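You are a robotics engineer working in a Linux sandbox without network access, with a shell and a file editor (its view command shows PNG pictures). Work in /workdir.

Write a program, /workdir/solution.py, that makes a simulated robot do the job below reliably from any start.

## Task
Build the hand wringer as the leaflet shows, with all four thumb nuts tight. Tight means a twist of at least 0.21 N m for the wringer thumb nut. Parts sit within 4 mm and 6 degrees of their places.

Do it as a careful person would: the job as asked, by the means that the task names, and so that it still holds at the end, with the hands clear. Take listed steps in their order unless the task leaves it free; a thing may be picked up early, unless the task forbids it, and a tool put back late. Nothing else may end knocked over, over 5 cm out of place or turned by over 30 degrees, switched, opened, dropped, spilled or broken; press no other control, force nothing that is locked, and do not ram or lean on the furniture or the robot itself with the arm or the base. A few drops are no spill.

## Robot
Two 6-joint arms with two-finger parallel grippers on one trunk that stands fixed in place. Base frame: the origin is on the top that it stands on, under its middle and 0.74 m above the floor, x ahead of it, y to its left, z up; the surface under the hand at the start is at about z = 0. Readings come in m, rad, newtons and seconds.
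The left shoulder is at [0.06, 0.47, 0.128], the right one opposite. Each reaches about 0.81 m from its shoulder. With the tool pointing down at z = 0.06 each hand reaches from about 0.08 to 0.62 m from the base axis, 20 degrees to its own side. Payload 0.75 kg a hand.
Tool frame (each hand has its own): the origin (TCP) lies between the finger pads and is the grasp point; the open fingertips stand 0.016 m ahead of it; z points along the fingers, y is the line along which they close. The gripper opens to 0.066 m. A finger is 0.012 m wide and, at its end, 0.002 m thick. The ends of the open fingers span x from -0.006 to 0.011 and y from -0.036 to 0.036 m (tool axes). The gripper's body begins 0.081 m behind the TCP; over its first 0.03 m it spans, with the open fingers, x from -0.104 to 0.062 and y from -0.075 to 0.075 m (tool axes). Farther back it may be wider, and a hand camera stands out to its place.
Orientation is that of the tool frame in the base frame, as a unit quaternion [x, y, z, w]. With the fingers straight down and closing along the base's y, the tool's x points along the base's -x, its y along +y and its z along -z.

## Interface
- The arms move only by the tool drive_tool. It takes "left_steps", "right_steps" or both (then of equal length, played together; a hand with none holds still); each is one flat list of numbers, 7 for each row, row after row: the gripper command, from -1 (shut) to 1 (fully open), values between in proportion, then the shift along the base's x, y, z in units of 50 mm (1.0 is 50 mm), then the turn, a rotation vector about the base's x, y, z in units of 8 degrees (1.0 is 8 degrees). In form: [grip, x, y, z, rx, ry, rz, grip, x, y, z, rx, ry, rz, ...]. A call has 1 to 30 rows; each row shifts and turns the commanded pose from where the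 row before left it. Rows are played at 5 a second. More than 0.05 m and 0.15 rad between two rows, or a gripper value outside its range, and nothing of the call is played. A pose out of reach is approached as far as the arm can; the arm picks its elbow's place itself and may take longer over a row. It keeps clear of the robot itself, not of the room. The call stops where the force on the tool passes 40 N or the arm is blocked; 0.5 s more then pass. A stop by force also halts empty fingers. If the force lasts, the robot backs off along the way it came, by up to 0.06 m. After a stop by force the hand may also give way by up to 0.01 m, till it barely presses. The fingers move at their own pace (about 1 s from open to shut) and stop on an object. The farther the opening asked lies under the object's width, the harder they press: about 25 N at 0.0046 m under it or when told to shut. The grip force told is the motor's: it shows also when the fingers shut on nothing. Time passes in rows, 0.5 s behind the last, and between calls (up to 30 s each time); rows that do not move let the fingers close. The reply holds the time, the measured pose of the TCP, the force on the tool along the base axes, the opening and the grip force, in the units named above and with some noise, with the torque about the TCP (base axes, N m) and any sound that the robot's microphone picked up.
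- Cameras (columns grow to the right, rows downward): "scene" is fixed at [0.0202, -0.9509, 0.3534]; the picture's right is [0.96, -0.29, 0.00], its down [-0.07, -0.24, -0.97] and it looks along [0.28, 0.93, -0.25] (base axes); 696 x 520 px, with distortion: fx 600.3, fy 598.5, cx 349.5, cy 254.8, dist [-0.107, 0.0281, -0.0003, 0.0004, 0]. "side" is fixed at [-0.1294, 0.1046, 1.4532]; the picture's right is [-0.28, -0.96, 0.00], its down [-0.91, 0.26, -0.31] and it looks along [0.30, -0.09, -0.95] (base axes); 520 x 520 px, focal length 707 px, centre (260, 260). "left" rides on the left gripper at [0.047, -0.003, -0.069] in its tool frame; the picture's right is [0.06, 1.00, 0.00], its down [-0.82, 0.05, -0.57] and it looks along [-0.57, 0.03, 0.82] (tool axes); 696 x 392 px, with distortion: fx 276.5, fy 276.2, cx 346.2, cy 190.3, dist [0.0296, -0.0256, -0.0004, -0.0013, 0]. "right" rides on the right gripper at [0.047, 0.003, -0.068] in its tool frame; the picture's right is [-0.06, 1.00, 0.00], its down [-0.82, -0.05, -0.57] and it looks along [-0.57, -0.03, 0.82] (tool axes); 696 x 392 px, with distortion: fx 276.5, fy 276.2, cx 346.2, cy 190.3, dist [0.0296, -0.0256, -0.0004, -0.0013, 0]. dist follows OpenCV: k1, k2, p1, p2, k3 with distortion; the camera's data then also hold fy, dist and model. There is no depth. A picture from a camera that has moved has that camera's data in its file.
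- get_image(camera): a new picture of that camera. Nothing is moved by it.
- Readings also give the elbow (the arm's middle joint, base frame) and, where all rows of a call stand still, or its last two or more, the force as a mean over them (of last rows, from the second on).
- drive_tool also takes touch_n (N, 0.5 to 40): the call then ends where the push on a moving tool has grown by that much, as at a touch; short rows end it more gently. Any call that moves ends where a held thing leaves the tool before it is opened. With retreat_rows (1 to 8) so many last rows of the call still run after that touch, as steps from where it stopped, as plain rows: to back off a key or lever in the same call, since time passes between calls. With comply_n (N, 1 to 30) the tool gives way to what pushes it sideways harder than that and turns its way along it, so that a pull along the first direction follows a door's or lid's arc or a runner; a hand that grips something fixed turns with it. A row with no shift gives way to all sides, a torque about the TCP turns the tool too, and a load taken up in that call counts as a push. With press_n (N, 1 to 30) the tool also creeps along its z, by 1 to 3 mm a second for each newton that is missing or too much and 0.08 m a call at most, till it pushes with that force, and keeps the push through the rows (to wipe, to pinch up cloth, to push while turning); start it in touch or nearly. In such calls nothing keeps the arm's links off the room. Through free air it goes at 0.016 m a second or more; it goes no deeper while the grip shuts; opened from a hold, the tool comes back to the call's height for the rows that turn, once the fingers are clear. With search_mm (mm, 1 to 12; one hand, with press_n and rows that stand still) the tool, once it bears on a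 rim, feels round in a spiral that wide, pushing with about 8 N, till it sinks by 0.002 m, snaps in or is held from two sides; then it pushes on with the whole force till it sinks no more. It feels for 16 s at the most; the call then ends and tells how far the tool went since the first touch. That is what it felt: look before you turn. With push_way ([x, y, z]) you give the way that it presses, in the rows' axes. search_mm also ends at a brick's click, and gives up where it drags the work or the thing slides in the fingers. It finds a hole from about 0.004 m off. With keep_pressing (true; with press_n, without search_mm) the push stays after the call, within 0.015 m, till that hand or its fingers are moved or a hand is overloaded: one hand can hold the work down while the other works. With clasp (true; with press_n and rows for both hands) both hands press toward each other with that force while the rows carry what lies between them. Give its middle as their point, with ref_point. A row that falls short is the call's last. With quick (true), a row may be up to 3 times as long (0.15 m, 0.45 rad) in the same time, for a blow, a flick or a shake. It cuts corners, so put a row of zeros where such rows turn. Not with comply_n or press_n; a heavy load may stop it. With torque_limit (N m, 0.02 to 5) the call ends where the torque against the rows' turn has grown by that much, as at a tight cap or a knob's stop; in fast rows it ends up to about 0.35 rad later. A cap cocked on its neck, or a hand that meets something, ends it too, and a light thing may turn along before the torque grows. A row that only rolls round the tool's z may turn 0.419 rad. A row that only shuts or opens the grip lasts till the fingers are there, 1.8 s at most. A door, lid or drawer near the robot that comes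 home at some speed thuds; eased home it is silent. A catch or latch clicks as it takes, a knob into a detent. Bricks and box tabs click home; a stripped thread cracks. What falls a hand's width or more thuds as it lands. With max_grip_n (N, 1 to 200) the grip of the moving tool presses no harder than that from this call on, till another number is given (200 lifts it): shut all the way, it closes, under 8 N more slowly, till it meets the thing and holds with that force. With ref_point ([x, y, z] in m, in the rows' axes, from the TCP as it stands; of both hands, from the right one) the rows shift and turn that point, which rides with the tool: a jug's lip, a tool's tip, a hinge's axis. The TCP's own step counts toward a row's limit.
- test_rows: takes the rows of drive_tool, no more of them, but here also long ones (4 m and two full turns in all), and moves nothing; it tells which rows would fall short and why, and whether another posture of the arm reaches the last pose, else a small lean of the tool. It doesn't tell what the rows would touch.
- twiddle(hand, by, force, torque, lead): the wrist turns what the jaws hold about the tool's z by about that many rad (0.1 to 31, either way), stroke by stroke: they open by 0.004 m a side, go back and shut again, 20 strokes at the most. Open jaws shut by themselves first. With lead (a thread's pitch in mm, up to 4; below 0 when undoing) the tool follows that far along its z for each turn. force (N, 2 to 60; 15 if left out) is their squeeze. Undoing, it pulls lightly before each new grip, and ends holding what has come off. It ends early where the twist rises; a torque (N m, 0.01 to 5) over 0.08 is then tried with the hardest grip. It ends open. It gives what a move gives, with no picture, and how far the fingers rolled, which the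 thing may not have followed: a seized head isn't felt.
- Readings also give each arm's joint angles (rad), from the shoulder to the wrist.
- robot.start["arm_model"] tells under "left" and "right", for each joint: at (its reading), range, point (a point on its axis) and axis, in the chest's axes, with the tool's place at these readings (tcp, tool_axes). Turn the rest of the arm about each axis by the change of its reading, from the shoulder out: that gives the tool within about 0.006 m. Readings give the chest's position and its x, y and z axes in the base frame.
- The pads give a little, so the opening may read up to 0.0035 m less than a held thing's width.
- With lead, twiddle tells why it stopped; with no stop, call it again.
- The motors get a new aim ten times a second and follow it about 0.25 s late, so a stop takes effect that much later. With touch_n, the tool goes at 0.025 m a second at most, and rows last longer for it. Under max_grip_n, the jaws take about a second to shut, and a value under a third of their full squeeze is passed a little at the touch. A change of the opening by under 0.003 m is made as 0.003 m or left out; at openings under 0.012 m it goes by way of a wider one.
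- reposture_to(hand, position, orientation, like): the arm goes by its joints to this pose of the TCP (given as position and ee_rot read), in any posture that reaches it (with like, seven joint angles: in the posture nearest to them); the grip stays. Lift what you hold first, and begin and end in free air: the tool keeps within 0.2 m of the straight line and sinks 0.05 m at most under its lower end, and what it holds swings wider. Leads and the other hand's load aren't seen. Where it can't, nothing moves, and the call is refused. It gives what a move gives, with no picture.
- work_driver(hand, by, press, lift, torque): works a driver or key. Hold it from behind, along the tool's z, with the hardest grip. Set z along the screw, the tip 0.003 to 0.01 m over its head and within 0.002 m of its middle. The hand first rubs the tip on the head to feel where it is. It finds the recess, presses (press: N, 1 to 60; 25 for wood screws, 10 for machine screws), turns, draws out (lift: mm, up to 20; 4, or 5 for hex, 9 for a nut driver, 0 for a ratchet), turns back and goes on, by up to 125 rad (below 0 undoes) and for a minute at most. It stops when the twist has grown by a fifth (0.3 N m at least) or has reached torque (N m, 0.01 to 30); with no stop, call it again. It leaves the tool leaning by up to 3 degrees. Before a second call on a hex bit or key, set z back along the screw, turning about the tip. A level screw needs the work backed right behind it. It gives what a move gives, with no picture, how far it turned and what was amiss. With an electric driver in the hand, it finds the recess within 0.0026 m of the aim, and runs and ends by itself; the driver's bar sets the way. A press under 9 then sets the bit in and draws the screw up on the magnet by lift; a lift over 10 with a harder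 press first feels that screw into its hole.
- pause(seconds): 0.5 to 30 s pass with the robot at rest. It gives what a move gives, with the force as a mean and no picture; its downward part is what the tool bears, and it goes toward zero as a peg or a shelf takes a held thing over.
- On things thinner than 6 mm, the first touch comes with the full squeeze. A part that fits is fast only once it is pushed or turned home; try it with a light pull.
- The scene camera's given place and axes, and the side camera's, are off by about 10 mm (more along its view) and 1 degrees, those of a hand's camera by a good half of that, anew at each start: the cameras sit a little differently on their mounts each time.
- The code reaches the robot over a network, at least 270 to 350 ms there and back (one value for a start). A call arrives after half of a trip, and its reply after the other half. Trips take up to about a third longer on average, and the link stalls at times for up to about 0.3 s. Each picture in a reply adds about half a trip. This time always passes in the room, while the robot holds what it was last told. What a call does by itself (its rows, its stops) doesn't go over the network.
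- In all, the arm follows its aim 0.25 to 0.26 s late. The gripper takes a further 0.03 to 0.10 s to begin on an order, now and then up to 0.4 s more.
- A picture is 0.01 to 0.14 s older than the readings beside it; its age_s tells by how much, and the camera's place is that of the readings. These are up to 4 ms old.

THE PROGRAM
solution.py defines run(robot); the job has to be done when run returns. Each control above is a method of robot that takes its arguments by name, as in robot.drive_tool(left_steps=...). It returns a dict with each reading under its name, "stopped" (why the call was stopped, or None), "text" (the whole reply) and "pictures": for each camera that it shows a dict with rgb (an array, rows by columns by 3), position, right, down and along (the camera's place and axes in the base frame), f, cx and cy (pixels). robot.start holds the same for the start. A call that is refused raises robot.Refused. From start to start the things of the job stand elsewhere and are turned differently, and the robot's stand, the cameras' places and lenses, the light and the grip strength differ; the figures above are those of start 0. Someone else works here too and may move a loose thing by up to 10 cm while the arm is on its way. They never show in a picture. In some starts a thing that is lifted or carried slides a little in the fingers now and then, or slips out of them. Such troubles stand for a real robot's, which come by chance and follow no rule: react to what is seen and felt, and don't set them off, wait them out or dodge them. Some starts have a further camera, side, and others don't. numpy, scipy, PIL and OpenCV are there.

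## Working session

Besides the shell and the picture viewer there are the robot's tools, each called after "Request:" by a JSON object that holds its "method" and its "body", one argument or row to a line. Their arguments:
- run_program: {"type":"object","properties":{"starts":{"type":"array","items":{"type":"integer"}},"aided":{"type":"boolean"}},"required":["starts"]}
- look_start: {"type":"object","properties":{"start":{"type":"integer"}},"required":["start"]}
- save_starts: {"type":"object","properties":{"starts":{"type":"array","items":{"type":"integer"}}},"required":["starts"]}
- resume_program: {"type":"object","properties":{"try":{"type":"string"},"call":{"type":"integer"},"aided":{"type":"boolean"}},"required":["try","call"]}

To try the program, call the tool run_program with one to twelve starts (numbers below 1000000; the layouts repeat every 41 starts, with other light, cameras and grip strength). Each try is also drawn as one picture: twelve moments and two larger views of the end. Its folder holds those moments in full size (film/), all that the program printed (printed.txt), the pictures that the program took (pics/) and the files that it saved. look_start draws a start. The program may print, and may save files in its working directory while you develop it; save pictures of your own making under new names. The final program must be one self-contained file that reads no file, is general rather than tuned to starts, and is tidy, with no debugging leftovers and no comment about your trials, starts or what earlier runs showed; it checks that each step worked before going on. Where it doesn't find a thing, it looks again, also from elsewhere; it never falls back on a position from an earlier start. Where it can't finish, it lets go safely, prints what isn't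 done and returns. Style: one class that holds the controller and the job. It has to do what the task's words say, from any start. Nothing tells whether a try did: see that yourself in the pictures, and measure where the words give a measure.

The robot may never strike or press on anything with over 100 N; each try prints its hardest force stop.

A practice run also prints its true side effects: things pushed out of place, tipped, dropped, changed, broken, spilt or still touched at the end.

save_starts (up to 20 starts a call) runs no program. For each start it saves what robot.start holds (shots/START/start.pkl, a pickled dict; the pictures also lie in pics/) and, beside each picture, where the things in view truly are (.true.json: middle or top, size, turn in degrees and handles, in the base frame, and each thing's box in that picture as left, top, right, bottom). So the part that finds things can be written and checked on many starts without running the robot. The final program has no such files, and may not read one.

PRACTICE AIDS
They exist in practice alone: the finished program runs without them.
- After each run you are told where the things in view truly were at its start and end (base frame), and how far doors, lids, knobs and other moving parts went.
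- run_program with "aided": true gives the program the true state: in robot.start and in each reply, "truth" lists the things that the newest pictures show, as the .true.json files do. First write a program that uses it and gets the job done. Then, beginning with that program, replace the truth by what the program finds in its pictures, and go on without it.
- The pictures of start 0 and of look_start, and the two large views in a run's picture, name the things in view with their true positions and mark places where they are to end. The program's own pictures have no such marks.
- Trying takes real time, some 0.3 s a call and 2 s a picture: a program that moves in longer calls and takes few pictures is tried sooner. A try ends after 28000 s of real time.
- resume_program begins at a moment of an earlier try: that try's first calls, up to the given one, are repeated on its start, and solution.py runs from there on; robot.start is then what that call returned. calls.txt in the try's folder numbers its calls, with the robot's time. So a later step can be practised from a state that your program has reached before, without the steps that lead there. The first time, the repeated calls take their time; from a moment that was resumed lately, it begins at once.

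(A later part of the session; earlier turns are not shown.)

```bash
cd /workdir; sed -n 400,760p src/y_job.py
```

```text
        """Brings the held part to the nearest goal that its grip allows; tells whether that was its place."""
        room, grasp = self.room(), Record(pose=inverse(arm.held.pose), width=arm.width + 2 * MM)
        best = (np.inf, None, None)
        for moves, goal in enumerate(goals):
            cost, index = make_approach(arm, room, goal, [grasp], 2.5 * MM).best_with(0)
            best = min(best, (cost + RELAY_COST * moves, goal, goal.poses[index]), key=lambda each: each[0])
            if best[0] < RELAY_COST * (moves + 2):
                break
        cost, goal, target = best
        if cost == np.inf:
            raise Setback(f'the {arm.held.part.kind.name} cannot be put anywhere with this grip')
        if goal.is_final:
            self.seat(arm, target, goal.way)
        else:
            self.put_down(arm, target, goal.way)
        return goal.is_final

    def tool_for(self, arm, pose):
        return pose @ inverse(arm.held.pose)

    def let_go(self, arm, way=()):
        """Opens the fingers a little and draws the hand back, or out along a way; the part is noted where it was let go."""
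        part, tool = arm.held.part, self.tool(arm)
        part.pose = tool @ arm.held.pose
        self.set_opening(arm, min(arm.width + 2 * PLACE_GAP + 2 * MM, FULL_OPENING), max_grip_n=200)
        arm.held = None
        self.glide(arm, [shifted(tool, offset) for offset in way[::-1]] or backed_off(tool, PLACE_BACK), 8 * MM)
        return part

    def put_down(self, arm, target, way):
        self.travel_to(arm, self.tool_for(arm, shifted(target, way[0])))
        self.check_grip(arm)
        self.settle(arm, self.tool_for(arm, shifted(target, 7 * MM * Z)), 14 * MM * Z, 2 * MM)
        self.bring(arm, shifted(target, -1 * MM * Z), TOUCH_PACE, trust=0)
        self.leave(arm)

    def leave(self, arm):
        """Lets go of a loose part and looks how it lies; it is forgotten if it is not there."""
        part = self.let_go(arm)
        part.pose = grounded(self.station, part.shape, part.pose)
        self.examine(self.look_closely(part, arm) if part.kind.is_large else self.snap(arm), part, 0.015)

    def base_in(self, view, *covers):
        """The pose of the wringer's base as a view has it, which allows for what is left of that hand's errors."""
        return fit_pose(view, STATION, self.base, firmness(2, 0.25), self.fitted() + list(covers), 5).pose

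    def take_aim(self, arm, hover):
        """Holds the part near a pose, where the camera sees past it; the base's pose as it is seen from there."""
        tool, room, bodies = self.tool_for(arm, hover), self.room(), hand_bodies(arm.width, arm.held)
        poses = [pose for pose in sighting_poses(arm, tool, self.base, self.fitted(), hover[:3, 3] - 0.02 * Z)
                 if readings_for(arm, pose)[1] > 0 and clearance(room, bodies, pose) > 8 * MM]
        self.travel(arm, [readings_for(arm, pose)[0] for pose in poses[:3] + [tool]])
        view = self.check_grip(arm)
        return self.base_in(view, *placed_on(self.tool(arm), [arm.held]))

    def bring(self, arm, poses, pace=NEAR_PACE, trust=0.5):
        self.glide(arm, self.tool_for(arm, poses), pace, trust)

    def line_up(self, arm, place, way):
        """Brings the held part just over its place; gives that place as this hand finds it."""
        target = self.take_aim(arm, shifted(place, way[0])) @ inverse(self.base) @ place
        if readings_for(arm, self.tool_for(arm, shifted(target, np.r_[way, [0 * Z]])))[1].min() < -0.08:
            raise Setback(f'the {arm.held.part.kind.name} has shifted too far in the fingers')
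        self.travel_to(arm, self.tool_for(arm, shifted(target, way[0])))
        if arm.held.part.kind.ledge:
            self.bring(arm, shifted(target, way))
        self.settle(arm, self.tool_for(arm, shifted(target, way[-1])), 12 * MM * Z)
        return target

    def seat(self, arm, place, way):
        """Lowers the held part into its place, and starts afresh where it catches or does not sit right."""
        held, part = arm.held, arm.held.part
        for reach in (3.5 * MM, 5 * MM, 6 * MM):
            target = self.line_up(arm, place, way)
            try:
                is_down = self.tip_in(arm, target, reach) if part.kind.ledge else self.slip_on(arm, target, way[-1][2])
            except Setback as setback:
                self.note(setback)
                is_down = False
            if is_down:
                tool, width = self.tool(arm), arm.width
                self.let_go(arm, way)
                part.pose, part.is_fitted = place, True
                if self.is_in_place(arm, part):
                    return
                part.is_fitted = False
                self.travel_to(arm, shifted(tool, way[0]))
                self.glide(arm, shifted(tool, np.r_[way, [0 * Z]]), 5 * MM, trust=0)
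                self.set_opening(arm, 0, max_grip_n=part.kind.squeeze)
                arm.held = held
                if arm.width < width - 3 * MM:
                    self.forget(self.let_go(arm, way))
                    raise Setback(f'the {part.kind.name} has not stayed in its place')
            self.bring(arm, shifted(target, way[::-1]), 7 * MM)
        self.may_have_shifted = True
        raise Setback(f'the {part.kind.name} does not go into its place')

    def is_in_place(self, arm, part):
        """Looks whether a part that has been let go sits where it belongs."""
        view = self.look_closely(part, arm) if part.kind.is_large else self.snap(arm)
        view.pose = self.base @ inverse(self.base_in(view)) @ view.pose
        covers = [Record(shape=STATION, pose=self.base)] + [each for each in self.fitted() if each is not part]
        fit = fit_pose(view, part.shape, part.pose, firmness((2, 2, 1.5), 1), covers, 5)
        is_seen = fit.support > (0.33 if part.kind.is_large else 0.5)
        return fit.share < 0.15 or is_seen and gap_between(fit.pose, part.pose)[0] < 3.8 * MM

    def heights(self, arm, pose):
        """How far the corners of the held part lie above where a pose would have them."""
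        held, now = arm.held, self.tool(arm) @ arm.held.pose
        return (carry(now, held.shape.corners) - carry(aligned(held.part.kind, pose, now), held.shape.corners))[:, 2]

    def feel_about(self, arm, pose):
        """Rubs the held part round in a small spiral, so that its bores find the rods."""
        angles = np.arange(1, 25) * np.pi / 4
        spiral = np.c_[np.cos(angles), np.sin(angles), 0 * angles] * np.linspace(1, 3.5, 24)[:, None] * MM
        self.follow(arm, readings_for(arm, shifted(self.tool_for(arm, pose), np.r_[spiral, [0 * Z]]))[0], trust=0)

    def tip_in(self, arm, target, reach):
        """Gets a part between the pedestals: one end first, which is slid home against its side, then the other."""
        def ways(side):
            steps = [(1, 7, 3), (1, 0, 3), (-1, -0.5, 3), (-0.85, -5, 0), (0, -7, 0)]
            return self.tool_for(arm, np.array([nudged(target, np.r_[0, side * y * reach, ledge + z * MM, np.radians(side * slant), 0, 0])
                                                for y, z, slant in steps]))

        room, bodies, ledge = self.room(), hand_bodies(arm.width), arm.held.part.kind.ledge
        self.glide(arm, max(ways(1), ways(-1), key=lambda tools: min(clearance(room, bodies, each) for each in tools)), 2 * MM, trust=0)
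        for level in np.linspace(ledge - 7 * MM, -1.5 * MM, int(ledge / 0.03) + 2)[1:]:
            self.bring(arm, shifted(target, level * Z), 5 * MM, trust=0)
            self.check_grip(arm)
            if self.heights(arm, shifted(target, max(level, 0) * Z)).max() > 5.5 * MM + ledge / 12:
                return False
        return True

    def enter(self, arm, over):
        """Gets the rods under the held part into its bores, if need be by trying a little to each side."""
        for offset in AIM_OFFSETS:
            inside = shifted(over, offset - 16 * MM * Z)
            self.bring(arm, np.array([shifted(over, offset), inside])[int(not offset.any()):], TOUCH_PACE, trust=0)
            if self.heights(arm, inside).mean() > 5.5 * MM and arm.held.part.kind is not BUFFER:
                self.feel_about(arm, inside)
            if self.heights(arm, inside).mean() < 6 * MM:
                self.check_grip(arm)
                if self.heights(arm, inside).max() < 7 * MM:
                    return True
        return False

    def slip_on(self, arm, target, height):
        """Lowers the held part over the rods in stages and presses it down; tells whether it has got there."""
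        if not self.enter(arm, shifted(target, height * Z)):
            return False
        for level in np.linspace(height - 16 * MM, -3 * MM, int(height / 0.026) + 2)[1:]:
            stage = shifted(target, level * Z)
            self.bring(arm, stage, 5 * MM, trust=0)
            if self.heights(arm, stage).mean() > 6 * MM:
                self.feel_about(arm, stage)
            if self.heights(arm, stage).mean() > 9 * MM:
                return False
        self.check_grip(arm)
        return self.heights(arm, target).mean() < 3.5 * MM

    def transfer(self, parts, goals):
        """Moves one of some parts toward a goal; tells whether it is then in its place."""
        plan = self.choose(parts, goals)
        if plan.cost == np.inf:
            raise OutOfReach(f'no hand can get at a {parts[0].kind.name}')
        self.pick(plan)
        return self.deliver(plan.arm, goals)

    def advance(self, parts, goals):
        """The same, or else something that makes it possible next time."""
        try:
            return self.transfer(parts, goals)
        except OutOfReach as setback:
            self.note(setback)
            self.make_room_for(min(parts, key=lambda part: part.leeway))

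    def places_aside(self, part):
        """The goals for a part that is in the way: poses on the open mat from which it can get to its place."""
        return Replay(islice(self.goals_for(part.kind, part.kind.places[-1]), 1, None))

    def make_room_for(self, part):
        """Looks again at a part that no hand can get at; moves a neighbour away, or else allows tighter grasps."""
        if self.examine(self.look_closely(part), part, 0.02):
            gaps = [(distance_to(each.shape, carry(inverse(each.pose) @ part.pose, part.shape.corners)).min(), index)
                    for index, each in enumerate(self.parts) if not each.is_fitted and each is not part]
            neighbours = [self.parts[index] for gap, index in sorted(gaps) if gap < 0.07]
            part.leeway = min(part.leeway + 1.5 * MM, 4.5 * MM)
            for each in neighbours:
                if self.picking_cost(each) < np.inf:
                    return self.transfer([each], self.places_aside(each))

    def picking_cost(self, part, *extra):
        return min(picking_cost(arm, self.room(*extra), part) for arm in self.arms)

    def clear_the_wheel(self):
        """Moves away those parts that no hand could get at once the drive roller's wheel hangs over them."""
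        wheel = Record(shape=DRIVE_ROLLER.shape, pose=self.base @ DRIVE_ROLLER.places[0])
        for _ in range(6):
            self.attempt(self.survey, LEAFLET_ORDER)
            near = [part for part in self.parts if gap_between(part.pose, shifted(wheel.pose, -0.13 * Y))[0] < 0.13]
            shut_in = [part for part in near if not part.is_fitted and self.picking_cost(part, wheel) > 1.8]
            if not shut_in:
                return
            part = min(shut_in, key=self.picking_cost)
            self.attempt(self.advance, [part], self.places_aside(part))

    def install(self, kind, place):
        """Gets a part of this kind into a place, by way of the mat where one move will not do."""
        def step():
            self.survey([kind])
            if not self.loose(kind):
                raise Setback(f'there is no {kind.name} to be seen')
            return self.advance(self.loose(kind), Replay(self.goals_for(kind, place)))

        if not any(self.attempt(step) for _ in range(12)):
            raise Setback(f'the {kind.name} could not be fitted')

    def attempt(self, action, *arguments):
        """Does something; after a setback the hands are freed and it gives None."""
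        try:
            self.recover()
            return action(*arguments)
        except (Setback, ArithmeticError, ValueError) as setback:
            self.note(setback)

    def note(self, setback):
        print(setback)

    def recover(self):
        """Frees the hands after a setback: what one still holds is put back, and what it has lost is looked for afresh."""
        for arm in self.arms:
            if arm.held:
                self.set_opening(arm, 0)
                if arm.width < 1 * MM:
                    self.forget(self.let_go(arm))
                    continue
                pose = shifted(arm.held.taken_at, 2 * MM * Z)
                if gap_between(self.tool(arm), pose)[0] > LIFT:
                    self.travel_to(arm, shifted(pose, LIFT * Z))
                self.glide(arm, pose, 5 * MM, trust=0)
                self.leave(arm)
        if self.may_have_shifted and self.base is not None:
            self.may_have_shifted = False
            self.locate_base()

    # ------------------------------------------------------------ the thumb nuts

    @contextmanager
    def fingers_round(self, nut, level):
        """Keeps open fingers round a nut as if it were at a level; gives the arm and the joint angles of its stroke."""
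        arm = self.arms[int(nut.pose[1, 3] < self.base[1, 3])]
        tools = turning_stroke(arm, make_room(self.things(nut), self.station), frame((*nut.pose[:2, 3], MAT_TOP + level * MM)))
        if len(tools) < 3:
            raise Setback('there is no room to turn a thumb nut')
        self.make_way_for(arm)
        arm.opening = NUT_OPENING
        self.travel_to(arm, shifted(tools[len(tools) // 2], LIFT * Z))
        tools = self.base_in(self.snap(arm)) @ inverse(self.base) @ tools
        self.follow(arm, readings_for(arm, shifted(tools[len(tools) // 2::-1], LIFT * Z))[0])
        self.settle(arm, shifted(tools[0], 22 * MM * Z), 12 * MM * Z, 1 * MM)
        try:
            self.glide(arm, tools[0], 4 * MM, trust=0)
            yield arm, readings_for(arm, tools)[0]
        finally:
            self.set_opening(arm, NUT_OPENING)
            self.glide(arm, shifted(self.tool(arm), LIFT * Z))

    def wind(self, arm, stroke, torque, slowness=1):
        """Turns a nut through one stroke and goes back with open fingers, unless the twist grows to a torque; tells if it did."""
        path = np.concatenate([np.linspace(a, b, slowness + 1)[1:] for a, b in zip(stroke, stroke[1:])])
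        try:
            self.follow(arm, path, trust=0, opening=0, torque_limit=torque, max_grip_n=200)
            is_stopped = False
        except Twisted:
            self.follow(arm, [stroke[np.linalg.norm(stroke - arm.joints, axis=1).argmin()]], trust=0)
            is_stopped = True
        if not 23 * MM < arm.width < 30 * MM:
            raise Setback('the fingers did not close on a thumb nut as they should')
        if not is_stopped:
            self.follow(arm, stroke[::-1], opening=NUT_OPENING)
        return is_stopped

    def spin_down(self, nut):
        """Runs a nut most of its way down with the fingertips, which pass over the yoke's bar and so have long strokes."""
        with self.fingers_round(nut, NUT_ABOVE_BAR) as (arm, stroke):
            while nut.turned < FREE_RUN and not self.wind(arm, stroke, SNUG_TORQUE):
                nut.turned += STROKE_STEP * (len(stroke) - 1)

    def tighten(self, nut):
        """Turns a nut with a deep grip till the twist stops the hand. It is tight if that comes at once at the next visit.

        That visit begins with a firmer pull, in which weak fingers slip."""
        with self.fingers_round(nut, NUT_TIGHT) as (arm, stroke):
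            count = int(LAST_RUN / (STROKE_STEP * (len(stroke) - 1)))
            pulls = [(FIRM_TORQUE, 2), (TIGHT_TORQUE, 2)] * nut.is_snug + [(SNUG_TORQUE, 1)] * count
            stopped_in = next((index for index, pull in enumerate(pulls) if self.wind(arm, stroke, *pull)), np.inf)
        nut.pose = frame((*nut.pose[:2, 3], MAT_TOP + NUT_TIGHT * MM))
        nut.is_tight = nut.is_snug and stopped_in < 2 and self.is_in_place(arm, nut)
        nut.is_snug = True

    def tighten_nuts(self):
        """Runs all four nuts down, then goes round them till each has shown that it is tight."""
        nuts = [part for part in self.fitted() if part.kind is NUT]
        for nut in nuts:
            nut.turned, nut.is_snug = 0, False
            for _ in range(2):
                if nut.turned < FREE_RUN / 2:
                    self.attempt(self.spin_down, nut)
        for _ in range(5):
            nuts.reverse()
            for nut in nuts:
                if not nut.is_tight:
                    self.attempt(self.tighten, nut)

    # ------------------------------------------------------------ the whole job

    def assemble(self):
        """Puts all parts into their places, in the leaflet's order."""
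        for _ in range(3):
            if self.station is None:
                self.attempt(self.calibrate_hands)
        if self.station is None:
            raise Setback('the hands could not find their bearings')
        self.attempt(self.survey, LEAFLET_ORDER)
        for kind in LEAFLET_ORDER:
            if kind is DRIVE_ROLLER:
                self.clear_the_wheel()
            for place in kind.places:
                self.install(kind, place)

    def stand_clear(self, arm):
        self.travel(arm, [arm.home])
        return True

    def report(self):
        undone = [f'{kind.name}: {len(kind.places) - count} not fitted' for kind in LEAFLET_ORDER
                  if (count := sum(part.kind is kind for part in self.fitted())) < len(kind.places)]
        if (count := sum(part.is_tight for part in self.parts)) < len(NUT.places):
            undone.append(f'{NUT.name}: {len(NUT.places) - count} not shown to be tight')
        print('Not done: ' + '; '.join(undone) if undone else 'The wringer is built and its four thumb nuts are tight.')

    def build(self):
        try:
            self.assemble()
            self.tighten_nuts()
        except Setback as setback:
            self.note(setback)
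        for arm in sorted(self.arms, key=lambda each: -abs(each.joints - each.home)[:3].max()):
            any(self.attempt(self.stand_clear, arm) for _ in range(3))
        self.report()


def run(robot):
    Wringer(robot).build()
```

```bash
cd /workdir; cat src/a_geom.py src/b_shape.py src/c_pic.py
```

```text
"""Builds the hand wringer with two arms, guided by the cameras on the hands."""
from contextlib import contextmanager
from functools import cache
from itertools import islice, product
from types import SimpleNamespace as Record

import cv2
import numpy as np
from scipy.optimize import least_squares
from scipy.spatial.transform import Rotation

MM = 0.001
X, Y, Z = np.eye(3)
MAT_TOP = 9 * MM
MOVING_JOINTS = [0, 1, 3, 4, 5, 6]


# ---------------------------------------------------------------- rigid motions

def turn(rotvec):
    return cv2.Rodrigues(np.asarray(rotvec, float))[0]


def rotvec_of(matrix):
    return Rotation.from_matrix(matrix[..., :3, :3]).as_rotvec()


def frame(origin=(0, 0, 0), axes=np.eye(3)):
    """One pose, or many where origins or axes come as arrays."""
    pose = np.zeros(np.broadcast_shapes(np.shape(origin)[:-1], np.shape(axes)[:-2]) + (4, 4))
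    pose[..., :3, :3], pose[..., :3, 3], pose[..., 3, 3] = axes, origin, 1
    return pose


def inverse(pose):
    return frame(-pose[:3, :3].T @ pose[:3, 3], pose[:3, :3].T)


def carry(pose, points):
    return np.asarray(points) @ pose[:3, :3].T + pose[:3, 3]


def nudged(pose, step):
    """The pose shifted by step[:3] and turned about its own origin by step[3:], both in the outer axes."""
    return frame(pose[:3, 3] + step[:3], turn(step[3:]) @ pose[:3, :3])


def shifted(poses, offset):
    return frame(poses[..., :3, 3] + offset, poses[..., :3, :3])


def backed_off(tools, distance):
    return shifted(tools, -distance * tools[..., :3, 2])


def step_between(start, end):
    return np.concatenate([end[..., :3, 3] - start[..., :3, 3],
                           rotvec_of(end[..., :3, :3] @ np.swapaxes(start[..., :3, :3], -1, -2))], -1)


def gap_between(start, end):
    """The distance (m) and the angle (degrees) between two poses."""
    step = step_between(start, end)
    return np.linalg.norm(step[:3]), np.degrees(np.linalg.norm(step[3:]))


def unit(vector):
    return vector / (np.linalg.norm(vector, axis=-1, keepdims=True) + 1e-12)


def yawed(degrees):
    return turn(Z * np.radians(degrees))


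def heading(vector):
    return np.degrees(np.arctan2(vector[1], vector[0]))


def angle_between(a, b):
    return np.degrees(np.arccos(np.clip(unit(a) @ unit(b), -1, 1)))


def swing(a, b):
    """The smallest rotation that takes direction a to direction b."""
    return turn(unit(np.cross(a, b)) * np.radians(angle_between(a, b)))


# ---------------------------------------------------------------- shapes made of boxes and cylinders

def inside(shape, points):
    hit = np.zeros(len(points), bool)
    for low, high in shape.boxes:
        hit |= np.all((points > low) & (points < high), axis=1)
    for centre, axis, radius, half in shape.cylinders:
        offset = points - centre
        hit |= (abs(offset[:, axis]) < half) & ((offset ** 2).sum(1) - offset[:, axis] ** 2 < radius ** 2)
    return hit


def make_shape(boxes=(), cylinders=(), mouths=(), rings=(), spacing=3.0):
    """A solid with sample points on its creases; all measures are given in mm.

    A box is (x0, x1, y0, y1, z0, z1) and a cylinder (centre, axis, radius, length). The mouth of a bore along z, and a
    ring that shows on the surface, are (centre, radius).
    """
    shape = Record(boxes=[np.array(b, float).reshape(3, 2).T * MM for b in boxes],
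                   cylinders=[(np.array(c) * MM, a, r * MM, n * MM / 2) for c, a, r, n in cylinders],
                   mouths=[(np.array(c) * MM, r * MM) for c, r in mouths], spacing=spacing * MM)
    eye, samples = np.eye(3), []

    def add_circle(centre, axis, radius, is_hole):
        count = max(16, int(2 * np.pi * radius / shape.spacing * (1.5 if is_hole else 1)))
        angle = (np.arange(count)[:, None] + 0.5) * 2 * np.pi / count
        out = np.cos(angle) * eye[axis - 2] + np.sin(angle) * eye[axis - 1]
        samples.append((centre + radius * out, np.cross(eye[axis], out), out, np.full(count, is_hole)))

    for corners in shape.boxes:
        for axis in range(3):
            length = corners[1, axis] - corners[0, axis]
            count = max(2, int(round(length / shape.spacing)))
            for i, j in np.ndindex(2, 2):
                points = np.empty((count, 3))
                points[:, axis] = corners[0, axis] + length * (np.arange(count) + 0.5) / count
                points[:, axis - 2], points[:, axis - 1] = corners[i, axis - 2], corners[j, axis - 1]
                samples.append((points, np.tile(eye[axis], (count, 1)), np.tile(eye[axis - 1], (count, 1)),
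                                np.zeros(count, bool)))
    for centre, axis, radius, half in shape.cylinders:
        for side in (-1, 1):
            add_circle(centre + side * half * eye[axis], axis, radius, False)
    for centre, radius in (*mouths, *rings):
        add_circle(np.array(centre) * MM, 2, radius * MM, True)
    points, along, across, is_hole = (np.concatenate(part) for part in zip(*samples))
    solid = sum(inside(shape, points + 0.1 * MM * (i * across + j * np.cross(along, across))).astype(int)
                for i in (-1, 1) for j in (-1, 1))
    keep = is_hole | (solid % 2 == 1)
    shape.points, shape.along = points[keep], along[keep]
    shape.low, shape.high, shape.hulls = points.min(0), points.max(0), hull_points(shape)
    shape.corners = np.concatenate(shape.hulls)
    return shape


def radius_of(shape):
    return np.linalg.norm(shape.high - shape.low) / 2


def blocked(shape, points, eye, grow=-0.15 * MM):
    """Which sight lines from the points to the eye pass through the shape (all in the shape's frame)."""
    ray = eye - points
    ray = np.where(abs(ray) < 1e-9, 1e-9, ray)
    hit = np.zeros(len(points), bool)
    for low, high in shape.boxes:
        a, b = (low - grow - points) / ray, (high + grow - points) / ray
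        hit |= np.maximum(np.minimum(a, b).max(1), 0) < np.minimum(np.maximum(a, b).min(1), 1)
    for centre, axis, radius, half in shape.cylinders:
        offset, flat = points - centre, [axis - 2, axis - 1]
        a, b = (-half - grow - offset[:, axis]) / ray[:, axis], (half + grow - offset[:, axis]) / ray[:, axis]
        square = (ray[:, flat] ** 2).sum(1)
        middle = -(ray[:, flat] * offset[:, flat]).sum(1) / square
        spread = middle ** 2 - ((offset[:, flat] ** 2).sum(1) - (radius + grow) ** 2) / square
        root = np.sqrt(np.maximum(spread, 0))
        enter = np.maximum(np.maximum(np.minimum(a, b), middle - root), 0)
        hit |= (spread > 0) & (enter < np.minimum(np.minimum(np.maximum(a, b), middle + root), 1))
    for centre, radius in shape.mouths:
        offset, share = (points - centre)[:, :2], (centre[2] - points[:, 2:]) / ray[:, 2:]
        hit &= ~((share[:, 0] > 0.01) & ((offset ** 2).sum(1) < 1.01 * radius ** 2)
                 & (((offset + share * ray[:, :2]) ** 2).sum(1) < 0.9 * radius ** 2))
    return hit


def edge_samples(shape, eye):
    """Creases and cylinder outlines as seen from the eye: points and directions."""
    points, along = [shape.points], [shape.along]
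    for centre, axis, radius, half in shape.cylinders:
        direction = np.eye(3)[axis]
        toward = (eye - centre) * (1 - direction)
        cosine = min(1.0, radius / max(np.linalg.norm(toward), 1e-9))
        count = max(2, int(round(2 * half / shape.spacing)))
        line = centre + direction * half * (2 * (np.arange(count)[:, None] + 0.5) / count - 1)
        for side in (-1, 1):
            out = cosine * unit(toward) + side * np.sqrt(1 - cosine ** 2) * np.cross(direction, unit(toward))
            points.append(line + radius * out)
            along.append(np.tile(direction, (count, 1)))
    return np.concatenate(points), np.concatenate(along)


def distance_to(shape, points):
    """The distance of points from the shape's surface; negative inside."""
    def combined(gaps):
        return np.linalg.norm(np.maximum(gaps, 0), axis=-1) + np.minimum(gaps.max(-1), 0)

    found = [combined(np.maximum(low - points, points - high)) for low, high in shape.boxes]
    for centre, axis, radius, half in shape.cylinders:
        offset = points - centre
        found.append(combined(np.stack([np.hypot(offset[..., axis - 2], offset[..., axis - 1]) - radius,
                                        abs(offset[..., axis]) - half], -1)))
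    return np.min(found, axis=0)


def hull_points(shape):
    """For each box and cylinder of a shape, points that span it."""
    angle = np.arange(16)[:, None] * np.pi / 8
    hulls = [np.array([corners[pick, range(3)] for pick in np.ndindex(2, 2, 2)]) for corners in shape.boxes]
    for centre, axis, radius, half in shape.cylinders:
        ring = centre + radius * (np.cos(angle) * np.eye(3)[axis - 2] + np.sin(angle) * np.eye(3)[axis - 1])
        hulls.append(np.r_[ring - half * np.eye(3)[axis], ring + half * np.eye(3)[axis]])
    return hulls


def surface_points(shape, spacing):
    """Points spread over the whole surface of a shape."""
    def spread(low, high):
        return np.linspace(low, high, int(np.ceil((high - low) / spacing)) + 1)

    found = []
    for low, high in shape.boxes:
        grid = np.stack(np.meshgrid(*map(spread, low, high)), -1).reshape(-1, 3)
        found.append(grid[np.any((grid == low) | (grid == high), axis=1)])
    for centre, axis, radius, half in shape.cylinders:
        rings = [(radius, level) for level in spread(-half, half)]
        for size, level in rings + [(size, end) for size in spread(0, radius)[:-1] for end in (-half, half)]:
            angle = np.linspace(0, 2 * np.pi, int(7 * size / spacing) + 4, endpoint=False)[:, None]
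            found.append(centre + np.roll(np.c_[0 * angle + level, size * np.cos(angle), size * np.sin(angle)], axis, 1))
    points = np.concatenate(found)
    return points[distance_to(shape, points) > -0.1 * MM]


# ---------------------------------------------------------------- pictures

def make_view(picture):
    """A picture without lens distortion, with the camera's stated pose (x right, y down, z ahead)."""
    focal = np.array([picture['f'], picture.get('fy', picture['f'])])
    centre = np.array([picture['cx'], picture['cy']], float)
    matrix = np.array([[focal[0], 0, centre[0]], [0, focal[1], centre[1]], [0, 0, 1]])
    rgb = np.asarray(picture['rgb'], np.float32)
    size = rgb.shape[1::-1]
    maps = cv2.initUndistortRectifyMap(matrix, np.array(picture.get('dist', [0.0] * 5), float), None, matrix, size,
                                       cv2.CV_32FC1)
    rgb = np.clip(cv2.remap(rgb, *maps, cv2.INTER_CUBIC, borderMode=cv2.BORDER_REPLICATE), 0, 255)
    framed = (maps[0] > 1) & (maps[0] < size[0] - 2) & (maps[1] > 1) & (maps[1] < size[1] - 2)
    u, _, v = np.linalg.svd(np.c_[picture['right'], picture['down'], picture['along']])
    return Record(rgb=cv2.GaussianBlur(rgb, (0, 0), 0.6), focal=focal, centre=centre, framed=framed, usable=framed,
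                  pose=frame(picture['position'], u @ v), mount=frame(), width=0)


def halved(view):
    if not hasattr(view, 'half'):
        view.half = Record(rgb=cv2.pyrDown(view.rgb), focal=view.focal / 2, centre=view.centre / 2, pose=view.pose,
                           usable=view.usable[::2, ::2], arm=view.arm)
    return view.half


def project(view, points):
    seen = carry(inverse(view.pose), points)
    return seen[..., :2] / np.maximum(seen[..., 2:], 1e-3) * view.focal + view.centre


def sight(view, pixels):
    """The directions that the pixels look along."""
    flat = (np.asarray(pixels, float) - view.centre) / view.focal
    return np.concatenate([flat, np.ones(flat.shape[:-1] + (1,))], -1) @ view.pose[:3, :3].T


def point_at_height(view, pixels, height):
    ray = sight(view, pixels)
    return view.pose[:3, 3] + ray * (height - view.pose[2, 3]) / np.minimum(ray[..., 2:], -1e-3)


def sample(image, pixels):
    flat = np.asarray(pixels, np.float32).reshape(-1, 2)
    padded = np.zeros((-(-len(flat) // 256) * 256 or 256, 2), np.float32)
    padded[:len(flat)] = flat
    values = cv2.remap(image, padded.reshape(-1, 256, 2), None, cv2.INTER_LINEAR, borderMode=cv2.BORDER_REPLICATE)
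    return values.reshape(len(padded), -1)[:len(flat)].reshape(np.shape(pixels)[:-1] + image.shape[2:])


def falls_on(mask, pixels):
    column, row = np.round(pixels).astype(int).T
    height, width = mask.shape
    within = (column >= 0) & (column < width) & (row >= 0) & (row < height)
    return within & mask[np.clip(row, 0, height - 1), np.clip(column, 0, width - 1)]


def is_in_sight(view, points):
    """Which points show in the picture: beside the fingers, or between them."""
    seen, pixels = carry(inverse(view.pose), points), project(view, points)
    between = abs(carry(view.mount, seen)[:, 1]) < view.width / 2
    return (seen[:, 2] > 0.02) & (falls_on(view.usable, pixels) | between & falls_on(view.framed, pixels))


def silhouette(view, shape, pose, corner=(0, 0), size=None):
    """Which pixels the shape covers, in a window of the picture."""
    mask = np.zeros(view.usable.shape if size is None else size[::-1], np.uint8)
    for hull in shape.hulls:
        pixels = np.clip(project(view, carry(pose, hull)) - corner, -4000, 4000)
        cv2.fillConvexPoly(mask, cv2.convexHull(np.round(pixels * 8).astype(np.int32)), 1, cv2.LINE_8, 3)
    return mask


def visible_edges(view, shape, pose, covers=()):
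    """The edge samples of a shape that show in a view, where other things (with shape and pose) may cover them."""
    eye = carry(inverse(pose), view.pose[:3, 3])
    points, along = edge_samples(shape, eye)
    facing = ~blocked(shape, points, eye)
    placed = carry(pose, points)
    index = np.flatnonzero(facing & is_in_sight(view, placed))
    for cover in covers:
        back = inverse(cover.pose)
        index = index[~blocked(cover.shape, carry(back, placed[index]), carry(back, view.pose[:3, 3]), 0.7 * MM)]
    pixels = project(view, placed[index])
    run = project(view, carry(pose, points[index] + along[index] * 0.1 * MM)) - pixels
    extent = np.linalg.norm(run, axis=1) * shape.spacing / (0.1 * MM)
    return Record(index=index, points=points[index], pixels=pixels, normals=unit(run)[:, ::-1] * (1, -1),
                  weights=np.clip(extent / 4, 0.05, 1), extent=extent, share=len(index) / max(1, facing.sum()))


def crowds(edges):
    """How many edges of a shape run together at each sample, so that they count as one in the picture."""
    gaps = edges.pixels[:, None].astype(np.float32) - edges.pixels.astype(np.float32)
    across = (gaps * edges.normals[:, None]).sum(-1)
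    near = (abs(across) < 1.5) * np.maximum(1 - np.sqrt((gaps ** 2).sum(-1)) / 8, 0) * (edges.normals @ edges.normals.T) ** 2
    return np.maximum(near @ np.minimum(edges.extent, 8) / 8, 1)


def contrast(change, level):
    """How marked a change of colour is at a given colour; a change of tint counts more than one of shade."""
    level = level + 12
    power = (level ** 2).sum(-1)
    shade = (change * level).sum(-1) / power
    return np.sqrt(shade ** 2 + 2.5 ** 2 * ((change - shade[..., None] * level) ** 2).sum(-1) / power), np.sqrt(power)


def find_edges(view, edges, reach):
    """For each edge sample the three likeliest edges in the picture: their offsets along the normal and strengths."""
    offsets = np.arange(-reach - 1, reach + 1.01, 0.5)
    line = edges.pixels[:, None] + offsets[None, :, None] * edges.normals[:, None]
    aside = edges.normals[:, None, ::-1] * (1.2, -1.2)
    colours = sum(sample(view.rgb, line + k * aside) for k in (-1, 0, 1)) / 3
    strength, level = contrast(colours[:, 2:] - colours[:, :-2], colours[:, 1:-1])
    sharpness = strength * level
    before, here, after, offsets = sharpness[:, :-2], sharpness[:, 1:-1], sharpness[:, 2:], offsets[2:-2]
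    peaks = np.where((here > before) & (here >= after), strength[:, 1:-1], 0)
    exact = offsets + 0.25 * (before - after) / np.minimum(before - 2 * here + after, -1e-9)
    best = np.argsort(-peaks * np.exp(-0.5 * (offsets / reach) ** 2), axis=1)[:, :3]
    strength = np.take_along_axis(peaks, best, 1)
    edges.offsets = np.where(strength > 0, np.take_along_axis(exact, best, 1), 99)
    edges.strengths = strength ** 2 / (strength ** 2 + 0.05 ** 2)
    return edges


def edge_slopes(view, edges, pose, pivot):
    """How each edge sample moves across its edge in the picture as the shape shifts, or turns about a pivot."""
    placed = carry(pose, edges.points)
    seen = carry(inverse(view.pose), placed)
    scaled = edges.normals * view.focal / seen[:, 2:]
    slope = np.c_[scaled, -(scaled * seen[:, :2]).sum(1) / seen[:, 2]] @ view.pose[:3, :3].T
    return np.c_[slope, np.cross(placed - pivot, slope)]


def edge_misfit(view, edges, pose, spread):
    """How far each sample at this pose lies from its likeliest edge, and how much that counts."""
    moved = ((project(view, carry(pose, edges.points)) - edges.pixels) * edges.normals).sum(1)
    gaps = edges.offsets - moved[:, None]
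    likely = edges.strengths / (1 + (gaps / spread) ** 2) ** 2
    pick = np.arange(len(gaps)), likely.argmax(1)
    return gaps[pick], likely[pick] * edges.weights


def firmness(shift_mm, turn_degrees, axes=np.eye(3)):
    """How firmly a pose is believed, from its likely errors along and about the given axes."""
    spread = np.r_[np.broadcast_to(shift_mm, 3) * MM, np.radians(np.broadcast_to(turn_degrees, 3))]
    basis = np.kron(np.eye(2), axes)
    return basis @ np.diag(spread ** -2.0) @ basis.T


def fit_pose(view, shape, pose, belief, covers=(), reach=6, believed=None):
    """Moves a shape till its edges lie on those of the picture, starting within reach pixels of them."""
    believed = pose if believed is None else believed
    stages = [(r, max(0.7, r / 2.5 - 0.2)) for r in (16, 11, 8, 5, 3.5, 2.5, 2) if r <= max(reach, 2.5)]
    for width, spread in stages:
        edges = visible_edges(view, shape, pose, covers)
        if len(edges.index) < 8:
            return Record(pose=pose, firmness=np.zeros((6, 6)), support=0.0, share=0.0)
        find_edges(view, edges, width)
        for _ in range(3):
            (gaps, weights), slopes = edge_misfit(view, edges, pose, spread), edge_slopes(view, edges, pose, pose[:3, 3])
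            weighted = slopes.T * weights * 0.5 / spread ** 2
            pose = nudged(pose, np.linalg.solve(weighted @ slopes + belief,
                                                weighted @ gaps + belief @ step_between(pose, believed)))
    edges.weights = edges.weights / crowds(edges)
    return Record(pose=pose, firmness=weighted @ slopes, share=edges.share,
                  support=edge_misfit(view, edges, pose, 1.5)[1].sum() / edges.weights.sum())
```

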